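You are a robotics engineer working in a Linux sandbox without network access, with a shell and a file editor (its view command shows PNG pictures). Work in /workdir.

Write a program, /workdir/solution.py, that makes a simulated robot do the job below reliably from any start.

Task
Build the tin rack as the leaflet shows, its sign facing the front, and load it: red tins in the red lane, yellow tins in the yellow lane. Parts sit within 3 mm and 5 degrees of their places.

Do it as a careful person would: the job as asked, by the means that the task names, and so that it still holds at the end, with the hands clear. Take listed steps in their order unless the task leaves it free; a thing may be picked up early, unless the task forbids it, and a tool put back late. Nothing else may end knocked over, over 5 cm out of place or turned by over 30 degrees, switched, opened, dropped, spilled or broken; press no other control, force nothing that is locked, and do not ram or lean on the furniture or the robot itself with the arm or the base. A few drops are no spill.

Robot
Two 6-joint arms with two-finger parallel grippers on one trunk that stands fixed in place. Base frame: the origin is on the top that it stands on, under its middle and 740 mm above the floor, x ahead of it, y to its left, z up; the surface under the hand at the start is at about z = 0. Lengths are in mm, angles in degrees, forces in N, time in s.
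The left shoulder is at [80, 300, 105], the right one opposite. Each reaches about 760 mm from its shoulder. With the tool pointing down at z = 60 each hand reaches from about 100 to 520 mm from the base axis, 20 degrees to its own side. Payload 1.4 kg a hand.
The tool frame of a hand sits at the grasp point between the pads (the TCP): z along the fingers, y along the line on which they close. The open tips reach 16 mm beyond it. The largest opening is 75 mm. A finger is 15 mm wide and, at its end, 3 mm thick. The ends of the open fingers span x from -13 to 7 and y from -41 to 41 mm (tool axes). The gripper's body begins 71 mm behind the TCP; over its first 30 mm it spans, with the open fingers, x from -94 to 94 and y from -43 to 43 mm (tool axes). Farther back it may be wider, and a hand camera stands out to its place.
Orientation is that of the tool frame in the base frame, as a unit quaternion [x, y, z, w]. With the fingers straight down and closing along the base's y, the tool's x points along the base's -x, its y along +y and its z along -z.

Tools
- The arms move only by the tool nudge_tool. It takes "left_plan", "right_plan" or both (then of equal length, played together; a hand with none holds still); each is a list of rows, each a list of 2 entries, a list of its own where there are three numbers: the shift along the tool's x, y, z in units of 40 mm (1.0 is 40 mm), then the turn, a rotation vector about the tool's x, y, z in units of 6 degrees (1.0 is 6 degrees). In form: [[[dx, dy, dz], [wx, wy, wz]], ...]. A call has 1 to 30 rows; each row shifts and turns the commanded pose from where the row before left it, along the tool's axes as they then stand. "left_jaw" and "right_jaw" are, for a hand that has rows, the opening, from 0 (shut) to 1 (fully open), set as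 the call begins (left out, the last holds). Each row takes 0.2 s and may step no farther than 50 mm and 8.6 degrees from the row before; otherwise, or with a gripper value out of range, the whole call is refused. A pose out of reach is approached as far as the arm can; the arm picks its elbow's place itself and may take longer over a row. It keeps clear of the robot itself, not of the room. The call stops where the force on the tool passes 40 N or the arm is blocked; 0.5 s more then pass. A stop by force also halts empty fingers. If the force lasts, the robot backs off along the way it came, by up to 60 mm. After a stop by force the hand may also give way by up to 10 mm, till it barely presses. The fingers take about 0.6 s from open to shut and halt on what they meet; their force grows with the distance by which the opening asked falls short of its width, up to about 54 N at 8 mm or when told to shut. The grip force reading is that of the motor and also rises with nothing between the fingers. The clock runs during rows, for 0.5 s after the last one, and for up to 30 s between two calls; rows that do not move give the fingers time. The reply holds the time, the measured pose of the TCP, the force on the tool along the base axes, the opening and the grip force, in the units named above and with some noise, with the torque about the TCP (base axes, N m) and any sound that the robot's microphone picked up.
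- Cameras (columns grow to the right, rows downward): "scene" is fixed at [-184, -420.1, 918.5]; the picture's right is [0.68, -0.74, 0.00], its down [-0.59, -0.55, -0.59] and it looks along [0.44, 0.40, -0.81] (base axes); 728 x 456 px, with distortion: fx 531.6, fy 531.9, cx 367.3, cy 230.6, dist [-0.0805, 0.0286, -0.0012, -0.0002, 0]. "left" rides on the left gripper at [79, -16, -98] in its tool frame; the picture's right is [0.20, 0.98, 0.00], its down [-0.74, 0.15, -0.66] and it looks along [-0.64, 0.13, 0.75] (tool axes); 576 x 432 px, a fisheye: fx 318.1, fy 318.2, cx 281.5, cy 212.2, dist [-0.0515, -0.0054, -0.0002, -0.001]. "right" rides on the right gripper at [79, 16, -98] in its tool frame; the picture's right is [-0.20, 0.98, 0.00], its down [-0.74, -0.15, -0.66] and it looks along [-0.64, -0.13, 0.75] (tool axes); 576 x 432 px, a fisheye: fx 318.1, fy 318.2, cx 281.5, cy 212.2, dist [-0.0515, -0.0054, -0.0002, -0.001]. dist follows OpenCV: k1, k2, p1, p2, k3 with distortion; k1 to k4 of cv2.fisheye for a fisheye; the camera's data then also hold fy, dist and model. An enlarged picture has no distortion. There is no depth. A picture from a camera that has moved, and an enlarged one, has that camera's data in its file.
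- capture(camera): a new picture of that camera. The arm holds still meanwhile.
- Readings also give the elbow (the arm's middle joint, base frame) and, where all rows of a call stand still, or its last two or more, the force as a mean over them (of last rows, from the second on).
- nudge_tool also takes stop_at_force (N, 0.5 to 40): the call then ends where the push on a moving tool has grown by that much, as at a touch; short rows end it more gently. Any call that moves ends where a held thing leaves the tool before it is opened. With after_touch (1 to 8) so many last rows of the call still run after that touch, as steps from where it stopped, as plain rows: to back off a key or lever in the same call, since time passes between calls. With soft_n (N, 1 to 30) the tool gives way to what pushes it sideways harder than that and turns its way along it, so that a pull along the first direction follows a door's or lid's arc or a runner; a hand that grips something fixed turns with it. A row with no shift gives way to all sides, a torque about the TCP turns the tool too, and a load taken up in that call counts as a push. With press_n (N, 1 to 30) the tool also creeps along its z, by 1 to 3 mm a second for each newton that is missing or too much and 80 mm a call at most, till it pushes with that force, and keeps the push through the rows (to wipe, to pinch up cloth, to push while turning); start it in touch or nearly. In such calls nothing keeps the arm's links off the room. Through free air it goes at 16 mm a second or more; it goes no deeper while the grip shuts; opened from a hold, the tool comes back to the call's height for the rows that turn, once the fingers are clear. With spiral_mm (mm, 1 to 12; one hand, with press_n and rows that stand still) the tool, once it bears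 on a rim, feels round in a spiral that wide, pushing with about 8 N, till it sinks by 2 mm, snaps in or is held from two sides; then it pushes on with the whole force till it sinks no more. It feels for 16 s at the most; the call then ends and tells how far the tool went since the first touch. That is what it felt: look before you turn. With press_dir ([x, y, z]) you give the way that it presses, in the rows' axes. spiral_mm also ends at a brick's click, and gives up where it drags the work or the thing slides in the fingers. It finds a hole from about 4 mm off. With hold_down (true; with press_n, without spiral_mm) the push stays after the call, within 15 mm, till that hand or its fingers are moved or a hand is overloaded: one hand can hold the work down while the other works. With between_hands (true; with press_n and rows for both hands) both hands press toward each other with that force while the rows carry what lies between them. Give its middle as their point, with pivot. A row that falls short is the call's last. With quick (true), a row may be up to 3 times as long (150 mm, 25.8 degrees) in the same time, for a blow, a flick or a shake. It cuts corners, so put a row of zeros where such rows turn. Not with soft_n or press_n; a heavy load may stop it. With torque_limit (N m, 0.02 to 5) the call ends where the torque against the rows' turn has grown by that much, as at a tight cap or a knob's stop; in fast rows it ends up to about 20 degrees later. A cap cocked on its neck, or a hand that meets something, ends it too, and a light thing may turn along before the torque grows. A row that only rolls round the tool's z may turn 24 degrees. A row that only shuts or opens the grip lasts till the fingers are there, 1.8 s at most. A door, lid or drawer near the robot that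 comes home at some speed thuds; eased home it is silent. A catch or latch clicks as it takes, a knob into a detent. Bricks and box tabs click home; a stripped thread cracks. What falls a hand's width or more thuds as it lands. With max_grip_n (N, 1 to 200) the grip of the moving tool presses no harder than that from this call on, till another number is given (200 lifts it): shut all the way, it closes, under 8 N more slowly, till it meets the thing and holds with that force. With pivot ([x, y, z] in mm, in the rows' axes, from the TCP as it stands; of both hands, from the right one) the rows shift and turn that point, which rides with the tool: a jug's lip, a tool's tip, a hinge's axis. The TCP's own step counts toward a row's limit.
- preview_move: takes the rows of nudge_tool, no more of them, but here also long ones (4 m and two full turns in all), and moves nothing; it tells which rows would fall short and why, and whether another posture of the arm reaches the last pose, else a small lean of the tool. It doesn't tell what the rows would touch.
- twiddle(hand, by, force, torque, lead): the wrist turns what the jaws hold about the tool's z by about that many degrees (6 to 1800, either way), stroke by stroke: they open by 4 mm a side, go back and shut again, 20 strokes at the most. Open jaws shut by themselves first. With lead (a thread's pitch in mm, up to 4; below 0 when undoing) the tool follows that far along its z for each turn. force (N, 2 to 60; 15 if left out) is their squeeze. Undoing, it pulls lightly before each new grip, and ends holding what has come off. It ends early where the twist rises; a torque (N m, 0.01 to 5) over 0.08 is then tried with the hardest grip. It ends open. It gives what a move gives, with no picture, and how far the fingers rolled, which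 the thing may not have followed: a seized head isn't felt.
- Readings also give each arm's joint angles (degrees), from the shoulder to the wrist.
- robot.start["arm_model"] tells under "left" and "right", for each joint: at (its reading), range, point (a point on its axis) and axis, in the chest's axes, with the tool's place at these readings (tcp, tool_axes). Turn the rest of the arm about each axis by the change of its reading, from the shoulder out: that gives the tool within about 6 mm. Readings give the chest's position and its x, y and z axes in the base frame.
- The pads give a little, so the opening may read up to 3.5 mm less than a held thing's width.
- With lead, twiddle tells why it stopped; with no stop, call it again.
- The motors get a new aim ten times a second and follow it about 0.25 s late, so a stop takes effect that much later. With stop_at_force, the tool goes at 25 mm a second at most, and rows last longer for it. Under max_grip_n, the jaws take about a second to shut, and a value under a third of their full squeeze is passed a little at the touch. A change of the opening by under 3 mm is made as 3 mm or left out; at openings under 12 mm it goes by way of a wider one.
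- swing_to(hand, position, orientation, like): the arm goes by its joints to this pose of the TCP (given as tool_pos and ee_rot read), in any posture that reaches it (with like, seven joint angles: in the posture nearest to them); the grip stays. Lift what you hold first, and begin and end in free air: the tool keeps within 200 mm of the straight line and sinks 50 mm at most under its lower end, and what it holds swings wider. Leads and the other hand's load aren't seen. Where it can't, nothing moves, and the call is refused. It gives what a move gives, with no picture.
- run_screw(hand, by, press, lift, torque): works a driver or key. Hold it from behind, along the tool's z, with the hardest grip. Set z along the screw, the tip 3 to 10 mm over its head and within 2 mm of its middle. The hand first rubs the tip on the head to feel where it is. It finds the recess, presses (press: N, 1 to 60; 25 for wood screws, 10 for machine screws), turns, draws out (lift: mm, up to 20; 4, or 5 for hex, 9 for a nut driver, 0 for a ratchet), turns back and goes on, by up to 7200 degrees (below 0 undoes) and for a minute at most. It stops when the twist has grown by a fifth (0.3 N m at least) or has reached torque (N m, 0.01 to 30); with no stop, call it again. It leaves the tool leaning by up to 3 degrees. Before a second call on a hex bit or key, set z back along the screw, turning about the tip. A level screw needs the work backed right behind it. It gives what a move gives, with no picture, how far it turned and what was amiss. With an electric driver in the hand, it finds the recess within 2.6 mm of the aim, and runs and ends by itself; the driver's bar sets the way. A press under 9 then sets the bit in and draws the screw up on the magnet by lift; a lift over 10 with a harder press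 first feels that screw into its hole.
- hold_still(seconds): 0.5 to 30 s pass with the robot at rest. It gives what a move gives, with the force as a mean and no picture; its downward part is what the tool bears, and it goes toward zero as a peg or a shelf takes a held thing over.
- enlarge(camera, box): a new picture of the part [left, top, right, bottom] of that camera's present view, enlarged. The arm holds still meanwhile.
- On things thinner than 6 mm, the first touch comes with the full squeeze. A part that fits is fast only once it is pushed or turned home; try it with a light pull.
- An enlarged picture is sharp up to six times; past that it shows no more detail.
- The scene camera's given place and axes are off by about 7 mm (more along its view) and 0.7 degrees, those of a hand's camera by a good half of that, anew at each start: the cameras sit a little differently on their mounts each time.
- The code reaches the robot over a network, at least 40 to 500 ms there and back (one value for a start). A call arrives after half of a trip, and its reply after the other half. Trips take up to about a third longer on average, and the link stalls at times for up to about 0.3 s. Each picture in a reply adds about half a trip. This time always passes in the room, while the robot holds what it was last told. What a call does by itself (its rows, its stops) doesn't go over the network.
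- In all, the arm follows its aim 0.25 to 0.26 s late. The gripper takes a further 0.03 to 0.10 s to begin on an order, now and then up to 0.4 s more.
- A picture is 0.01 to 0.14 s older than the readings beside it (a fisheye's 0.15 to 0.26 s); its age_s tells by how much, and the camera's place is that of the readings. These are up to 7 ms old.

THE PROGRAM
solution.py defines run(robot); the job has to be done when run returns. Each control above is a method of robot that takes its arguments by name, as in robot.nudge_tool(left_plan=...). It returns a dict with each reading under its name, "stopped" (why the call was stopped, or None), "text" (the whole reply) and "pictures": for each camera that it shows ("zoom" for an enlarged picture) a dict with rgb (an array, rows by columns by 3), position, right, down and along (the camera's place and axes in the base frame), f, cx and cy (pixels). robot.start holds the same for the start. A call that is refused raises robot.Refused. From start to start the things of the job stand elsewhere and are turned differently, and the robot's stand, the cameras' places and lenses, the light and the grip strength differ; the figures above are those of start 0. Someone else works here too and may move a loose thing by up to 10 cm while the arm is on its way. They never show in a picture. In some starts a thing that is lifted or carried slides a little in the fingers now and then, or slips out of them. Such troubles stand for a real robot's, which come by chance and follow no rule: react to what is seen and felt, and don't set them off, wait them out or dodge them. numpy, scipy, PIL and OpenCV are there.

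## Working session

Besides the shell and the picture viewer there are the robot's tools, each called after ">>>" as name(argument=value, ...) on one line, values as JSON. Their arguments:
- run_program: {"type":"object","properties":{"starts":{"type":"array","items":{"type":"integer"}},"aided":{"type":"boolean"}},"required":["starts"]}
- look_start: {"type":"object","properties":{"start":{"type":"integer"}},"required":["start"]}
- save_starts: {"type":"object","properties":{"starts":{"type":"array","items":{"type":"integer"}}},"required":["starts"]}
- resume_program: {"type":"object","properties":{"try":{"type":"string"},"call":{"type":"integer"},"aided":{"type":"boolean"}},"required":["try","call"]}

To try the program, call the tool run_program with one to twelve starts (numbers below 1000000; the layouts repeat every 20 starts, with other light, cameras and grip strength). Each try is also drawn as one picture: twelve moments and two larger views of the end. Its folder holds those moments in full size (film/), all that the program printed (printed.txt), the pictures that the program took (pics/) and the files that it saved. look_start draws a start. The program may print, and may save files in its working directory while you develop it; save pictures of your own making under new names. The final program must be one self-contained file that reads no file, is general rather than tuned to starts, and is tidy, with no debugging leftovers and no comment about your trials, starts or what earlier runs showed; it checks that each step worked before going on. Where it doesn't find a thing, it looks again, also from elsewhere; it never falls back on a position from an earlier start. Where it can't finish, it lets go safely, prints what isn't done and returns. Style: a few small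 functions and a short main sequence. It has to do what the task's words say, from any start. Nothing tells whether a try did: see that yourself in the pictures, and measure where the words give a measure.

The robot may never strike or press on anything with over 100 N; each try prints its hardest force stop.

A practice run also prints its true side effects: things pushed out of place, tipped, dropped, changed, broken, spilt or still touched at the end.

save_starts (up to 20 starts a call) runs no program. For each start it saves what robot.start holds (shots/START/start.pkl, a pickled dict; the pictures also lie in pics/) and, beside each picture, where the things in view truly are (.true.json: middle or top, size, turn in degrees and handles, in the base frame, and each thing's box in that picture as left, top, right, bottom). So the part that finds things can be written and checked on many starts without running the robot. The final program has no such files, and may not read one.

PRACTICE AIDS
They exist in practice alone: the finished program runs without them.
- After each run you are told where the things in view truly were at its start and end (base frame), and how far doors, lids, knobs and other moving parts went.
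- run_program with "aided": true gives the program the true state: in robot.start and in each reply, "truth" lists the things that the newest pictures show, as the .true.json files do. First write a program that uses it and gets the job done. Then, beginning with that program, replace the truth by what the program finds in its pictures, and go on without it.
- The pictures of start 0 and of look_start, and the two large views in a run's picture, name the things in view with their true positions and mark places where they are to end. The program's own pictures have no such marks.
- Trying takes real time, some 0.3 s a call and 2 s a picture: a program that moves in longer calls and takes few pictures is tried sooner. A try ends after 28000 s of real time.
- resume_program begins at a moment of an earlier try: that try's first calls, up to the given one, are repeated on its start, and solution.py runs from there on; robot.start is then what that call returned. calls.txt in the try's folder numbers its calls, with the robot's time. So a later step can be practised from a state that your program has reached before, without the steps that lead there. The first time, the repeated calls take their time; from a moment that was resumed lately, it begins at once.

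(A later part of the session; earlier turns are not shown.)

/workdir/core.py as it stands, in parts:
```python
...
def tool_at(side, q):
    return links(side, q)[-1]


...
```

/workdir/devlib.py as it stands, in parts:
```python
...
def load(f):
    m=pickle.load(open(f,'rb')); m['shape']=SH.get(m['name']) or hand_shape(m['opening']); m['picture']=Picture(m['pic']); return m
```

```bash
cd /workdir; tail -14 runs/020*/log.txt | grep -v "^#"; grep friction runs/020*/log.txt; python3 - <<'E'
from devlib import *
o=pickle.load(open(glob.glob('runs/020*/rep.pkl')[0],'rb'))
for t in dict.fromkeys(x[0] for x in o):
    r=[x for x in o if x[0]==t][1:]; q=np.array([x[2] for x in r]); p=np.array([x[3] for x in r])
    print(t,'q',q.mean(0),q.std(0),'p',p.mean(0),p.std(0),'real %.2f sim %.2f'%(np.mean([x[4] for x in r]),np.mean([x[5] for x in r])))
A=[];B=[]
for x in o:
    q=x[6]; T=tool_at('right',q); J=np.array([np.r_[(tool_at('right',q+0.01*e)[:3,3]-T[:3,3])/1000,Rot.from_matrix(tool_at('right',q+0.01*e)[:3,:3]@T[:3,:3].T).as_rotvec()]/np.radians(0.01) for e in np.eye(6)])
    A.append(np.radians(x[2]-x[1])); B.append(J@np.r_[x[7],x[8]])
A,B=np.array(A),np.array(B)
print([ (round(np.polyfit(A[:,j],B[:,j],1)[0],1),round(np.corrcoef(A[:,j],B[:,j])[0,1],2)) for j in range(6)])
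E
```

```text
cap 2.9084906578063965
cap 1.7698986530303955
cap 1.615030288696289
zoom 1.3431744575500488
zoom 1.6373999118804932
zoom 1.686629295349121
preview 0.3634836673736572
30 rows 4.4683921337127686
after 5s compute 2.901348829269409
friction [0.22 0.47 0.42 0.32 0.36 0.32]
n2 q [ 0.01  0.17 -0.13  0.06  0.02 -0.04] [0.08 0.1  0.25 0.22 0.12 0.18] p [ 0.03  0.27 -0.63] [0.39 0.39 0.9 ] real 1.38 sim 1.63
n2s q [ 0.08  0.04 -0.28  0.14  0.08  0.04] [0.07 0.02 0.25 0.25 0.14 0.13] p [-0.28  0.98  0.95] [0.32 0.3  0.96] real 1.61 sim 1.65
n4s q [-0.03  0.22 -0.56  0.38  0.1   0.05] [0.05 0.14 0.15 0.12 0.07 0.05] p [0.35 0.57 0.9 ] [0.21 0.44 0.83] real 1.62 sim 2.05
n8s q [-0.09  0.18 -0.17 -0.08 -0.02  0.23] [0.05 0.05 0.29 0.23 0.05 0.09] p [ 1.18  0.13 -0.5 ] [0.29 0.4  1.08] real 2.42 sim 2.83
n1s q [ 0.05  0.06 -0.18 -0.26 -0.09  0.11] [0.08 0.09 0.2  0.12 0.11 0.1 ] p [1.05 1.47 0.45] [0.45 0.33 0.64] real 1.32 sim 1.43
dith q [-0.1   0.23  0.12 -0.15 -0.11  0.07] [0.05 0.06 0.16 0.11 0.04 0.05] p [ 0.8  -0.75 -2.17] [0.38 0.47 0.66] real 2.65 sim 2.87
dith1 q [-0.15 -0.03 -0.   -0.14 -0.06  0.14] [0.05 0.08 0.1  0.1  0.06 0.08] p [ 1.45 -0.45  0.25] [0.26 0.42 0.28] real 1.93 sim 2.82
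[(np.float64(25.8), np.float64(0.41)), (np.float64(-14.1), np.float64(-0.2)), (np.float64(39.0), np.float64(0.44)), (np.float64(-20.2), np.float64(-0.27)), (np.float64(7.8), np.float64(0.39)), (np.float64(-1.6), np.float64(-0.11))]
```

```bash
cd /workdir; ls; wc -l src/*
```

```text
build.py
bundle.py
cadfit.py
cal1.pkl
cfg.txt
col.pkl
core.py
corr0.npy
dev.py
devlib.py
devrun.py
exp_cad.py
exp_fric.py
exp_r.py
exp_rep.py
exp_survey.py
exp_wall.py
fit0.py
kin0.py
lg.sh
mont.py
pics
plan_test.py
rect.py
refit.py
runs
shots
solution.py
src
src_v1
start0
t1.py
t10.py
t2.py
t3.py
t4.py
t5.py
t6.py
t7.py
t8.py
t9.py
v
zoomfit.py
   98 src/a_geom.py
  177 src/b_shapes.py
  196 src/c_vision.py
  104 src/d_world.py
  159 src/e_arm.py
   92 src/f_plan.py
   96 src/g_look.py
  191 src/h_grip.py
   57 src/i_job.py
 1170 total
```

```bash
cd /workdir; cat src/a_geom.py src/b_shapes.py
```

```text
from collections import namedtuple
from functools import lru_cache
from itertools import islice, product

import cv2
import numpy as np
from scipy.linalg import block_diag, eigh
from scipy.spatial import ConvexHull
from scipy.spatial.transform import Rotation as Rot

X, Y, Z = np.eye(3)


def shift(x=0.0, y=0.0, z=0.0):
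    T = np.eye(4)
    T[:3, 3] = x, y, z
    return T


def turn(axis, degrees):
    T = np.eye(4)
    T[:3, :3] = cv2.Rodrigues(np.radians(degrees) * np.asarray(axis, float))[0]
    return T


def pose_of(v):
    """Pose from [x, y, z in mm, rotation vector in degrees]."""
    return shift(*v[:3]) @ turn(v[3:6], 1.0)


def vector_of(T):
    return np.r_[T[:3, 3], Rot.from_matrix(T[:3, :3]).as_rotvec(degrees=True)]


def inv(T):
    return np.linalg.inv(T)


def apply(T, points):
    return np.asarray(points, float) @ T[:3, :3].T + T[:3, 3]


def heading(T):
    return np.degrees(np.arctan2(T[1, 0], T[0, 0]))


def wrap(degrees):
    return (degrees + 180.0) % 360.0 - 180.0


def blend(A, B, s):
    """The pose a share s of the way from A to B."""
    return A @ pose_of(s * vector_of(inv(A) @ B))


DOWN = turn(Y, 180)
SHOULDER = {"left": np.array([60.0, 300.0, 105.0]), "right": np.array([60.0, -300.0, 105.0])}
SHOULDER_OUT, UPPER_ARM, FOREARM, FOREARM_BEND, WRIST = 20.0, 264.05, 252.2, 13.75, 74.0
HAND = np.array([44.0, 0.0, 166.3])
LIMITS = np.array([[-140, 140], [-88, 118], [28, 175], [-88, 88], [-88, 88], [-118, 118]], float)


def links(side, q):
    """The frames after each joint; the last is the tool's."""
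    steps = [shift(*SHOULDER[side]) @ turn(Z, q[0]),
             shift(x=SHOULDER_OUT) @ turn(Y, q[1]),
             shift(z=UPPER_ARM) @ turn(Y, q[2] - FOREARM_BEND),
             shift(z=FOREARM) @ turn(Y, q[3] + FOREARM_BEND - 180),
             shift(z=-WRIST) @ turn(X, q[4]),
             turn(Z, q[5]) @ DOWN @ shift(*HAND)]
    for i in range(1, 6):
        steps[i] = steps[i - 1] @ steps[i]
    return steps


def tool_at(side, q):
    return links(side, q)[-1]


def joints_for(side, T):
    """Joint angles that give the tool pose T, and the degrees left to the nearest limit."""
    w = apply(T, -HAND) - SHOULDER[side]
    yaw = np.degrees(np.arctan2(w[1], w[0]))
    M = turn(Z, -yaw) @ T @ DOWN
    pitch, roll = np.arctan2(M[0, 2], M[2, 2]), np.arcsin(np.clip(-M[1, 2], -1, 1))
    spin = np.arctan2(M[1, 0], M[1, 1])
    r = np.hypot(w[0], w[1]) + WRIST * np.sin(pitch) - SHOULDER_OUT
    h = w[2] + WRIST * np.cos(pitch)
    c = (r * r + h * h - UPPER_ARM ** 2 - FOREARM ** 2) / (2 * UPPER_ARM * FOREARM)
    bend = np.arccos(np.clip(c, -1, 1))
    lean = np.arctan2(r, h) - np.arctan2(FOREARM * np.sin(bend), UPPER_ARM + FOREARM * np.cos(bend))
    lean, bend, pitch, roll, spin = np.degrees([lean, bend, pitch, roll, spin])
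    q = np.array([yaw, lean, bend + FOREARM_BEND, pitch + 180 - lean - bend - FOREARM_BEND, roll, spin])
    return q, room_of(q)


def room_of(q):
    return min((q - LIMITS[:, 0]).min(), (LIMITS[:, 1] - q).min())


# ---------------------------------------------------------------- shapes of the parts

def hull(points):
    """The bounding planes (outward normal, offset) of the convex solid round the points."""
    return np.unique(ConvexHull(points).equations.round(5), axis=0)


def corners(xs, ys, zs):
    return np.array([(x, y, z) for x in xs for y in ys for z in zs], float)


def dots(a, b, step):
    n = max(1, int(np.linalg.norm(np.subtract(b, a)) / step))
    return a + (np.arange(n)[:, None] + 0.5) / n * np.subtract(b, a)


class Shape:
    """A thing in its own frame: x along its length, z up.

    edges: rows of point, direction and the normals of the two faces that meet there, each as long
    as its face is wide. solids: convex pieces. rim: points for keeping clear.
    """

    def __init__(self, name, colour=None):
        self.name, self.colour, self.painted, self.thickness = name, colour, False, 0.0
        self.edges, self.solids, self.rim = np.zeros((0, 12)), [], np.zeros((0, 3))

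    def edge(self, a, b, face, other, step=3.0):
        along = np.subtract(b, a) / np.linalg.norm(np.subtract(b, a))
        self.edges = np.vstack([self.edges] + [np.r_[p, along, face, other] for p in dots(a, b, step)])

    def outline(self, x0, x1, y0, y1, z):
        ring = [(x0, y0, z), (x1, y0, z), (x1, y1, z), (x0, y1, z)]
        for a, b in zip(ring, ring[1:] + ring[:1]):
            self.edge(a, b, 99 * Z, 99 * Z, 4.0)

    def solid(self, points):
        self.solids.append(hull(points))
        self.rim = np.vstack([self.rim, points])
        return self

    def foot(self, length, inset):
        """The tapered lowest millimetres of a part that goes into the base. Its edges count only as outlines."""
        signs = np.array([(-1, -1, 0), (1, -1, 0), (1, 1, 0), (-1, 1, 0)])
        upper = signs * (length / 2, self.thickness / 2, 0) + FOOT * Z
        lower = upper - signs * (*inset, 0) - FOOT * Z
        for i, out in enumerate((-X, -Y, X, Y)):
            taper = (FOOT * out - inset[i % 2] * Z) / 99
            self.edge(upper[i - 1], upper[i], 9 * out, taper)
            self.edge(lower[i - 1], lower[i], -Z, taper)
        return self.solid(np.vstack([upper, lower]))

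    def add(self, other, at):
        self.edges = np.vstack([self.edges, other.edges + np.r_[at, np.zeros(9)]])
        self.solids += [planes @ shift(*-np.array(at)) for planes in other.solids]
        self.rim = np.vstack([self.rim, other.rim + at])


def prism(name, colour, profile, thickness, pieces):
    """A board cut to an anticlockwise profile in x and z; pieces are convex parts of that profile."""
    shape, half = Shape(name, colour), thickness / 2 * Y
    shape.painted, shape.thickness = colour != "cream", thickness
    ring = np.array([(x, 0, z) for x, z in profile], float)
    sides = np.roll(ring, -1, 0) - ring
    faces = np.cross(Y, sides)
    for i, (a, side, face) in enumerate(zip(ring, sides, faces)):
        if np.linalg.norm(side) > 5 and not a[2] == a[2] + side[2] == FOOT:
            for s in (-1, 1):
                shape.edge(a + s * half, a + side + s * half, 25 * s * Y, face * thickness / np.linalg.norm(face))
        if a[2] != FOOT and np.cross(sides[i - 1], side)[1] < -0.5 * np.linalg.norm(side) * np.linalg.norm(sides[i - 1]):
            shape.edge(a - 0.8 * half, a + 0.8 * half, faces[i - 1], face, 2.0)
        shape.rim = np.vstack([shape.rim, dots(a - half, a + side - half, 20), dots(a + half, a + side + half, 20)])
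    for piece in pieces:
        shape.solid([(x, y, z) for x, z in piece for y in (-half[1], half[1])])
    return shape


def notch(x, mouth, depth):
    """A notch with a lead-in, run through from +x to -x when it is cut downward (depth below 0)."""
    s = -np.sign(depth)
    side = [(5.3, mouth), (3.45, mouth - s * 4), (3.45, mouth + depth)]
    return [(x + s * w, z) for w, z in side] + [(x - s * w, z) for w, z in side[::-1]]


def box2(x0, x1, z0, z1):
    return [(x0, z0), (x1, z0), (x1, z1), (x0, z1)]


def base_shape():
    shape = Shape("base", "blue").solid(corners((-100, 100), (-122, 122), (0, TOP)))
    shape.thickness, shape.rim = PITCH - 35.4, corners((-100, -50, 0, 50, 100), (-122, -61, 0, 61, 122), (0, TOP))
    shape.outline(-100, 100, -122.2, 122, TOP)
    shape.outline(-70.6, 70.6, SIGN_Y - 1.8, SIGN_Y + 1.8, TOP)
    for x in (-PITCH, 0, PITCH):
        shape.outline(x - 3.4, x + 3.4, WALL_Y - 85.9, WALL_Y + 85.9, TOP)
    for x in (-PITCH / 2, PITCH / 2):
        shape.outline(x - 17.7, x + 17.7, RAMP_Y - 76.7, RAMP_Y + 76.7, TOP)
        shape.outline(x - 30.2, x + 30.2, -102.9, -76.5, TOP)
    return shape


def wall_shape():
    profile = ([(-85, FOOT), (85, FOOT), (85, TAB), (105, TAB), (105, HIGH)] + notch(NOTCH, HIGH, -12) + [(74, HIGH), (-66, LOW)]
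               + notch(-NOTCH, LOW, -12) + [(-105, LOW), (-105, TAB), (-85, TAB)])
    pieces = [box2(-85, 85, FOOT, TAB + 1), box2(-105, 105, TAB, LOW), [(-66, LOW), (105, LOW - 1), (105, HIGH), (74, HIGH)]]
    return prism("wall", "wood", profile, 6, pieces).foot(170, (1.5, 1.5))


def bar_shape():
    notches = [point for x in (-PITCH, 0, PITCH) for point in notch(x, 0, 16)]
    return prism("cross bar", "green", [(-98, 0)] + notches + [(98, 0), (98, 36), (-98, 36)], 6, [box2(-98, 98, 0, 36)])


def sign_shape():
    return prism("sign", "cream", box2(-70, 70, FOOT, 36), 3, [box2(-70, 70, FOOT, 36)]).foot(140, (1.5, 0.7))


def ramp_shape():
    profile = [(-76, FOOT), (76, FOOT), (76, RAMP_HIGH), (-76, RAMP_LOW)]
    return prism("ramp", "brown", profile, 34, [profile]).foot(152, (1.5, 1.5))


def tin_shape(colour):
    """A tin about its middle; its edges are those of the paper label."""
    shape = Shape(colour + " tin", colour)
    shape.painted, shape.thickness = True, 2 * TIN_R
    out = [np.array([0, np.cos(a), np.sin(a)]) for a in np.radians(np.arange(0, 360, 7.5))]
    for before, n, after in zip(np.roll(out, 1, 0), out, np.roll(out, -1, 0)):
        shape.edge(LABEL_R * n - LABEL * X, LABEL_R * n + LABEL * X, (before + n) / 99, (n + after) / 99)
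        for s in (-1, 1):
            shape.edge(LABEL_R * n + s * LABEL * X, LABEL_R * after + s * LABEL * X, 8 * n, 8 * n)
    return shape.solid([LABEL_R * n + x * X for n in out[::3] for x in (-35, 35)])


def board_shape(loaded):
    """The parts board with its rails, bare or with the six plates standing in them."""
    shape = Shape("parts board", "green").solid(corners((-140, 140), (-135, 135), (0, BOARD)))
    shape.outline(-140, 140, -135, 135, BOARD)
    for plate, y in PLATES:
        shape.solid(corners((-60, 60), (y - 8, y + 8), (0, BOARD + (20 if plate is WALL else 12))))
        if loaded:
            shape.add(plate, (0, y, BOARD))
    return shape


@lru_cache(None)
def hand_shape(opening):
    """The gripper in the tool frame; its edges are the fingers' outlines."""
    shape = Shape("hand")
    for s in (-1, 1):
        front = [(x, s * (opening / 2 + t), z) for x, t, z in FINGER_FRONT]
        back = [(x, s * (opening / 2 + 0.7), z) for x, z in FINGER_BACK]
        for line in (front, back):
            for a, b in zip(line, line[1:]):
                shape.edge(a, b, 0 * Z, 0 * Z, 2.5)
        cuts = [corners((x, 7), (s * opening / 2, s * (opening / 2 + t)), [z]) for x, t, z in FINGER_CUTS]
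        for a, b in zip(cuts, cuts[1:]):
            shape.solid(np.vstack([a, (a + b) / 2, b]))
    shape.solid(corners((-86, -40, 8), (-50, -25, 0, 25, 50), (-68, -110)))
    shape.rim = np.vstack([shape.rim, CAMERA_BOX, corners((-80, -8), (-35, 35), (-150, -200))])
    return shape


TOP, BOARD, PITCH, WALL_Y, RAMP_Y, SIGN_Y = 21.0, 9.0, 80.0, 9.5, 5.5, -111.85
FOOT, TAB, LOW, HIGH, NOTCH = 3.0, 9.3, 59.2, 83.0, 92.0
RAMP_LOW, RAMP_HIGH, TIN_R, LABEL_R, LABEL = 16.0, 32.0, 26.5, 26.0, 32.0
FINGER_FRONT = [(6.07, 3.56, 12), (6.32, 4.8, 4), (6.58, 6.18, -5), (6.83, 7.7, -14), (7.08, 11.25, -23),
                (7.33, 14.72, -32), (7.59, 18.21, -41), (7.84, 21.69, -50)]
FINGER_BACK = [(-9.52, 12), (-14.87, 6), (-19.75, 0), (-25.05, -8), (-30.44, -16), (-37.53, -26)]
FINGER_CUTS = [(-7, 3, 16), (-20, 5.5, 0), (-29, 7.7, -14), (-48, 18, -40), (-80, 25, -68)]
CAMERA_BOX = corners((65, 95), (-30, 0, 30), (-84, -112))
BASE, WALL, BAR, SIGN, RAMP = base_shape(), wall_shape(), bar_shape(), sign_shape(), ramp_shape()
TINS = {colour: tin_shape(colour) for colour in ("red", "yellow")}
PLATES = [(SIGN, -115), (BAR, -69), (BAR, -23), (WALL, 23), (WALL, 69), (WALL, 115)]
KIT, BARE_BOARD = board_shape(True), board_shape(False)
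```

```bash
cd /workdir; cat src/c_vision.py src/d_world.py
```

```text
# ---------------------------------------------------------------- pictures and edges

def sample(image, uv):
    uv = uv.astype(np.float32)
    return cv2.remap(image, uv[..., 0], uv[..., 1], cv2.INTER_LINEAR, borderMode=cv2.BORDER_REPLICATE)


COLOURS = {"blue": [(-1, 1, 0.06), (0, 1, -0.14)], "green": [(-1, 0, 0.12), (0, -1, 0.16)],
           "red": [(1, 0.7, 0.36)], "yellow": [(-1.5, -1, 0.42), (1, 0, 0.0)],
           "brown": [(1, 0.45, 0.12), (0, -1, 0.26), (-1, -0.7, -0.3)], "wood": [(0, -1, 0.24), (1, 0, 0.02), (0, 1, -1.2)],
           "cream": [(1, 0, -0.08), (-1, 0, -0.35), (0, 1, -0.5), (0, -1, 0.0)]}


def likeness(rgb, colour):
    """From 0 to 1, how well pixels lie within a colour's bounds on log red over green and log blue over green."""
    r, g, b = np.moveaxis(np.log(rgb + 2), -1, 0)
    inside = np.min([u * (r - g) + v * (b - g) - bound for u, v, bound in COLOURS[colour]], 0)
    return np.clip(inside / 0.08 + 0.5, 0, 1)


class Picture:
    """A picture of a hand camera, whole (fisheye) or enlarged (no distortion)."""

    def __init__(self, data):
        self.image = cv2.GaussianBlur(data["rgb"].astype(np.float32), (0, 0), 0.7)
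        self.f, self.centre = np.array([data["f"], data.get("fy", data["f"])]), np.array([data["cx"], data["cy"]])
        self.dist = data["dist"] if data.get("model") == "fisheye" else None
        self.pose = shift(*data["position"])
        self.pose[:3, :3] = Rot.from_matrix(np.c_[data["right"], data["down"], data["along"]]).as_matrix()

    def project(self, points):
        r = np.hypot(points[..., 0], points[..., 1]) + 1e-9
        a = np.minimum(np.arctan2(r, points[..., 2]), 1.4)
        radius = np.tan(a) if self.dist is None else a * np.polyval(np.r_[self.dist[::-1], 1], a * a)
        return points[..., :2] * (radius / r)[..., None] * self.f + self.centre

    def shows(self, points):
        uv = self.project(points)
        inside = (uv > 4).all(-1) & (uv < np.array(self.image.shape[1::-1]) - 5).all(-1)
        return inside & (points[..., 2] > 0.54 * np.linalg.norm(points, axis=-1))


def hidden(points, solids):
    """Which points, in the camera's frame, lie behind one of the solids: (pose, planes, margin) each."""
    covered = np.zeros(len(points), bool)
    for T, planes, margin in solids:
        normals = planes[:, :3] @ T[:3, :3].T
        at_lens = planes[:, 3] - normals @ T[:3, 3] - margin
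        slope = points @ normals.T + 1e-12
        reach = -at_lens / slope
        covered |= np.where(slope < 0, reach, 0).max(1) < np.minimum(np.where(slope > 0, reach, 1).min(1), 1)
    return covered


def facing_edges(picture, shape, M):
    """The edge samples that would show if nothing were in the way, with the shape at M in the camera's frame."""
    edges = shape.edges
    to_lens = inv(M)[:3, 3] - edges[:, :3]
    scale = picture.f[0] / (to_lens ** 2).sum(1)
    a, b = (to_lens * edges[:, 6:9]).sum(1) * scale, (to_lens * edges[:, 9:]).sum(1) * scale
    edges = edges[(a * b <= 0) | (np.minimum(a, b) > 3)]
    own = [] if shape.name == "hand" else [(M, planes, -0.4) for planes in shape.solids]
    return edges[~hidden(apply(M, edges[:, :3]), own)]


def seen_edges(picture, shape, M, solids):
    edges = facing_edges(picture, shape, M)
    edges = edges[picture.shows(apply(M, edges[:, :3]))]
    return edges[~hidden(apply(M, edges[:, :3]), solids)]


def edge_motion(picture, M, edges):
    """Each edge sample's pixel, the way along and across it, and how a small move of the shape shifts it across."""
    points = apply(M, edges[:, :3])
    uv = picture.project(points)
    G = np.stack([picture.project(points + 0.1 * M[:3, i]) - uv for i in range(3)], -1) * 10
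    along = np.einsum("nij,nj->ni", G, edges[:, 3:6])
    along /= np.linalg.norm(along, axis=1, keepdims=True) + 1e-9
    across = along[:, ::-1] * [-1, 1]
    g = np.einsum("ni,nij->nj", across, G)
    return uv, along, across, np.c_[g, np.radians(np.cross(edges[:, :3], g))]


def edge_profiles(picture, shape, M, edges, reach, step):
    """Contrast across each edge sample, counting only where the shape's colour is on the inner side."""
    uv, along, across, J = edge_motion(picture, M, edges)
    offsets = np.arange(-reach - step, reach + 1.1 * step, step)
    line = uv[:, None] + offsets[:, None] * across[:, None]
    colours = sum(sample(picture.image, line + a * along[:, None]) for a in (-1.5, 0, 1.5)) / 3
    contrast = np.linalg.norm(colours[:, 2:] - colours[:, :-2], axis=2) / (2 * step)
    if shape.painted:
        to_lens, faces = inv(M)[:3, 3] - edges[:, :3], (edges[:, 6:9], edges[:, 9:])
        outline = (to_lens * faces[0]).sum(1) * (to_lens * faces[1]).sum(1) < 0
        outward = (J[:, :3] * sum(n / np.linalg.norm(n, axis=1, keepdims=True) for n in faces)).sum(1) * outline
        before, after = (likeness(sample(picture.image, line[:, 1:-1] + d * across[:, None]), shape.colour) for d in (-2, 2))
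        contrast *= 0.1 + 0.9 * np.maximum(before * (outward >= 0)[:, None], after * (outward <= 0)[:, None])
    return offsets[1:-1], contrast, J


def search_pose(picture, shape, guess, cov, solids, rng):
    """The pose with the most contrast along the shape's edges, among ever closer random draws."""
    M, root, W = guess, np.linalg.cholesky(cov), inv(cov)
    for _ in range(6):
        edges = seen_edges(picture, shape, M, solids)
        edges = edges[::len(edges) // 250 + 1]
        if len(edges) < 8:
            break
        _, contrast, J = edge_profiles(picture, shape, M, edges, 60, 1.0)
        spread = np.sqrt(((J @ root) ** 2).sum(1).mean())
        if spread < 0.5:
            break
        blur = np.clip(spread / 4, 0.7, 4)
        gain = cv2.GaussianBlur(contrast / (contrast + 8), (1, 2 * int(3 * blur) + 1)[::-1], blur)
        gain -= cv2.blur(gain, (2 * int(4 * blur) + 5, 1))
        draws = np.vstack([np.zeros(6), rng.standard_normal((3000, 6)) @ root.T])
        score = gain[np.arange(len(J)), np.clip(np.rint(draws @ J.T).astype(int) + 60, 0, 120)].mean(1)
        total = draws + vector_of(inv(guess) @ M)
        M = M @ pose_of(draws[np.argmax(score - 0.002 / blur * ((total @ W) * total).sum(1))])
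        root = root @ np.linalg.cholesky(inv(np.eye(6) + root.T @ J.T @ J @ root / len(J) / (0.3 * spread) ** 2))
    return M


Fit = namedtuple("Fit", "pose information gradient share support count cover")


def refine_pose(picture, shape, M, guess, cov, solids):
    """Robust least squares from the shape's edges to the nearest edges of the picture."""
    W = inv(cov)
    for reach in (4, 3, 2, 2):
        edges = seen_edges(picture, shape, M, solids)
        if len(edges) < 8:
            return Fit(guess, np.zeros((6, 6)), np.zeros(6), 0.0, 0.0, 0, 0.0)
        offsets, contrast, J = edge_profiles(picture, shape, M, edges, reach + 1, 0.5)
        inner = contrast[:, 1:-1]
        peaks = inner * (inner >= contrast[:, :-2]) * (inner >= contrast[:, 2:])
        k = (peaks * np.exp(-0.5 * (offsets[1:-1] / reach) ** 2)).argmax(1) + 1
        a, b, c = (contrast[np.arange(len(k)), k + i] for i in (-1, 0, 1))
        found = offsets[k] + np.clip(0.25 * (a - c) / np.minimum(a - 2 * b + c, -1e-6), -0.5, 0.5)
        strength = b / (b + 8) * (peaks.max(1) > 2.5)
        step, start = np.zeros(6), vector_of(inv(guess) @ M)
        for _ in range(6):
            w = strength / (1 + ((found - J @ step) / (0.25 * reach + 0.1)) ** 2) ** 2 / EDGE_NOISE ** 2
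            H = J.T @ (J * w[:, None])
            step = np.linalg.solve(H + W, J.T @ (w * found) - W @ start)
        M = M @ pose_of(step)
    error = found - J @ step
    hits = (abs(error) < max(1, 0.3 * np.median(np.linalg.norm(J[:, :3], axis=1)))) & (strength > 0)
    floor = 1.5 * np.mean(J[:, :3] ** 2) * np.eye(6)
    support = eigh(J[hits].T @ J[hits] + floor, J.T @ J + floor, eigvals_only=True)[0]
    return Fit(M, H, J.T @ (w * error), hits.mean(), support, len(edges), len(edges) / len(facing_edges(picture, shape, M)))


def merit(fit):
    return (2 * fit.share + fit.support) / 3 * fit.cover ** 0.3


def sound(fit, least):
    return fit.count >= 20 and fit.share >= least and (fit.support >= 0.3 or fit.share >= 0.95)


def fit_shape(picture, shape, guess, cov, solids):
    """The best of several fits; with a wide doubt they set out from poses drawn at random."""
    rng, fits = np.random.default_rng(0), [refine_pose(picture, shape, guess, guess, cov, solids)]
    wide = np.trace(cov[3:, 3:]) > 100
    while len(fits) < 2 or len(fits) < (24 if wide else 5) and max(min(fit.share, fit.support + 0.3) for fit in fits) < 0.86:
        start = guess @ pose_of(rng.multivariate_normal(np.zeros(6), cov)) if wide and len(fits) > 1 else guess
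        found = search_pose(picture, shape, start, cov * (0.3 if wide else 1), solids, rng)
        fits.append(refine_pose(picture, shape, found, guess, cov, solids))
    return max(fits, key=merit)


def sightings(picture, camera, solids, colour, patches, level):
    """Places and headings, best first, where rectangles (y, length, width) at a height stand out in a colour."""
    xs, ys = np.arange(60, 740, 4), np.arange(-640, 700, 4)
    points = apply(inv(camera), corners(xs, ys, [level]))
    likely = likeness(sample(picture.image, picture.project(points).reshape(len(xs), -1, 2)), colour)
    clear = (picture.shows(points) & ~hidden(points, solids)).reshape(likely.shape)
    view, near = np.where(clear, likely, 0.25).astype(np.float32), corners(*[np.arange(-180, 181, 4)] * 2, [0])
    scores = []
    for yaw in range(0, 180, 5):
        x, y, _ = apply(turn(Z, -yaw), near).T.reshape(3, 91, 91)
        outside = np.min([np.maximum(abs(x) - length / 2, abs(y - at) - width / 2) for at, length, width in patches], 0)
        inner, ring = outside <= 0, (outside > 5) & (outside < 18)
        scores.append(cv2.filter2D(view, -1, inner / inner.sum() - ring / ring.sum()))
    best, yaws, found = np.max(scores, 0), 5 * np.argmax(scores, 0), []
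    while best.max() > 0.25 and len(found) < 6:
        i, j = np.unravel_index(best.argmax(), best.shape)
        found.append(shift(xs[i], ys[j]) @ turn(Z, yaws[i, j]))
        x, y, _ = abs(apply(inv(found[-1]), corners(xs, ys, [0])).T.reshape(3, *best.shape))
        best[(x < 0.7 * patches[0][1]) & (y < max(0.7 * patches[0][2], 20))] = 0
    return found


EDGE_NOISE = 0.8


# ---------------------------------------------------------------- what is known of arms and parts

class World:
    """One Kalman filter over the arms' errors and the poses of the parts."""

    def __init__(self, robot):
        self.robot, self.x, self.P, self.parts = robot, np.zeros(0), np.zeros((0, 0)), []
        self.left, self.right = Arm(self, "left"), Arm(self, "right")
        self.arms, self.surroundings = (self.left, self.right), standing_things()

    def unknowns(self, sigmas):
        index = len(self.x) + np.arange(len(sigmas))
        self.x, self.P = np.r_[self.x, np.zeros(len(sigmas))], block_diag(self.P, np.diag(np.square(sigmas)))
        return index

    def forget(self, index, keep, sigmas):
        """Keep only a share of what is known of some unknowns, and add new doubt."""
        keep = np.broadcast_to(keep, len(index))
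        self.x[index] *= keep
        self.P[index] *= keep[:, None]
        self.P[:, index] *= keep
        self.P[index, index] += np.square(sigmas)

    def linearise(self, relation, index, x):
        M = relation(x)
        J = np.zeros((6, len(x)))
        for i in index:
            J[:, i] = vector_of(inv(M) @ relation(x + 0.01 * (np.arange(len(x)) == i))) * 100
        return M, J

    def relation(self, eye, thing):
        return (lambda x: inv(eye.camera(x)) @ thing.pose(x)), np.unique(np.r_[eye.chain(), eye.mount_error, thing.chain()])

    def expect(self, eye, thing):
        """The pose of a thing in a hand camera's frame, and its covariance."""
        M, J = self.linearise(*self.relation(eye, thing), self.x)
        return M, J @ self.P @ J.T + 1e-4 * np.eye(6)

    def learn(self, eye, thing, fit):
        damp = inv(np.eye(6) + fit.information @ FIT_FLOOR)
        H, g, x = damp @ fit.information, damp @ fit.gradient, self.x
        for _ in range(3):
            M, J = self.linearise(*self.relation(eye, thing), x)
            K = self.P @ J.T @ inv(np.eye(6) + H @ J @ self.P @ J.T)
            x = self.x + K @ (g - H @ (vector_of(inv(fit.pose) @ M) - J @ (x - self.x)))
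        P = self.P - K @ H @ J @ self.P
        self.x, self.P = x, (P + P.T) / 2

    def blockers(self, eye, thing):
        """The solids that may hide a thing from a camera, in that camera's frame."""
        to_camera = inv(eye.camera())
        others = [other for other in self.parts + list(self.arms) if other is not thing and other.known]
        margins = [1.5 if other in self.arms else 0.0 if other.shape is BASE else 0.8 for other in others]
        poses = [to_camera @ other.pose() for other in others]
        solids = [(T, planes, m) for other, T, m in zip(others, poses, margins) for planes in other.shape.solids]
        return solids + [(to_camera, planes, 0.0) for planes in limbs(eye.other.side, eye.other.q + eye.other.errors())]

    def measure(self, eye, picture, thing):
        return fit_shape(picture, thing.shape, *self.expect(eye, thing), self.blockers(eye, thing))

    def see(self, eye, picture, thing, least=0.6, doubts=()):
        """Fit a thing in a picture and learn from it. If it isn't where expected, allow each of the doubts in turn."""
        before = self.P.copy()
        for sigmas in (None,) + tuple(doubts):
            if sigmas is not None:
                thing.doubt(sigmas)
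            guess, cov = self.expect(eye, thing)
            fit = self.measure(eye, picture, thing)
            off = vector_of(inv(guess) @ fit.pose)
            if sound(fit, least) and off @ inv(cov + FIT_FLOOR * 9) @ off < 30:
                self.learn(eye, thing, fit)
                return True
            least = max(least, 0.72)
        self.P = before
        return False


FIT_FLOOR = np.diag([0.1, 0.1, 0.1, 0.04, 0.04, 0.04]) ** 2


class Part:
    """A thing of the job. Its pose is kept relative to what carries it: the table, the base or a hand."""

    def __init__(self, world, shape):
        self.world, self.shape, self.known, self.parent, self.anchor = world, shape, False, None, np.eye(4)
        self.error = world.unknowns(np.ones(6))
        world.parts.append(self)

    def chain(self):
        return np.r_[self.error, self.parent.chain()] if self.parent else self.error

    def pose(self, x=None):
        x = self.world.x if x is None else x
        return (self.parent.pose(x) if self.parent else np.eye(4)) @ self.anchor @ pose_of(x[self.error])

    def put(self, T, sigmas, parent=None):
        """Start afresh from the pose T in the robot's frame."""
        self.known, self.parent, self.anchor = True, parent, inv(parent.pose()) @ T if parent else T
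        self.world.forget(self.error, 0, sigmas)

    def doubt(self, sigmas):
        self.world.forget(self.error, 1, sigmas)
```

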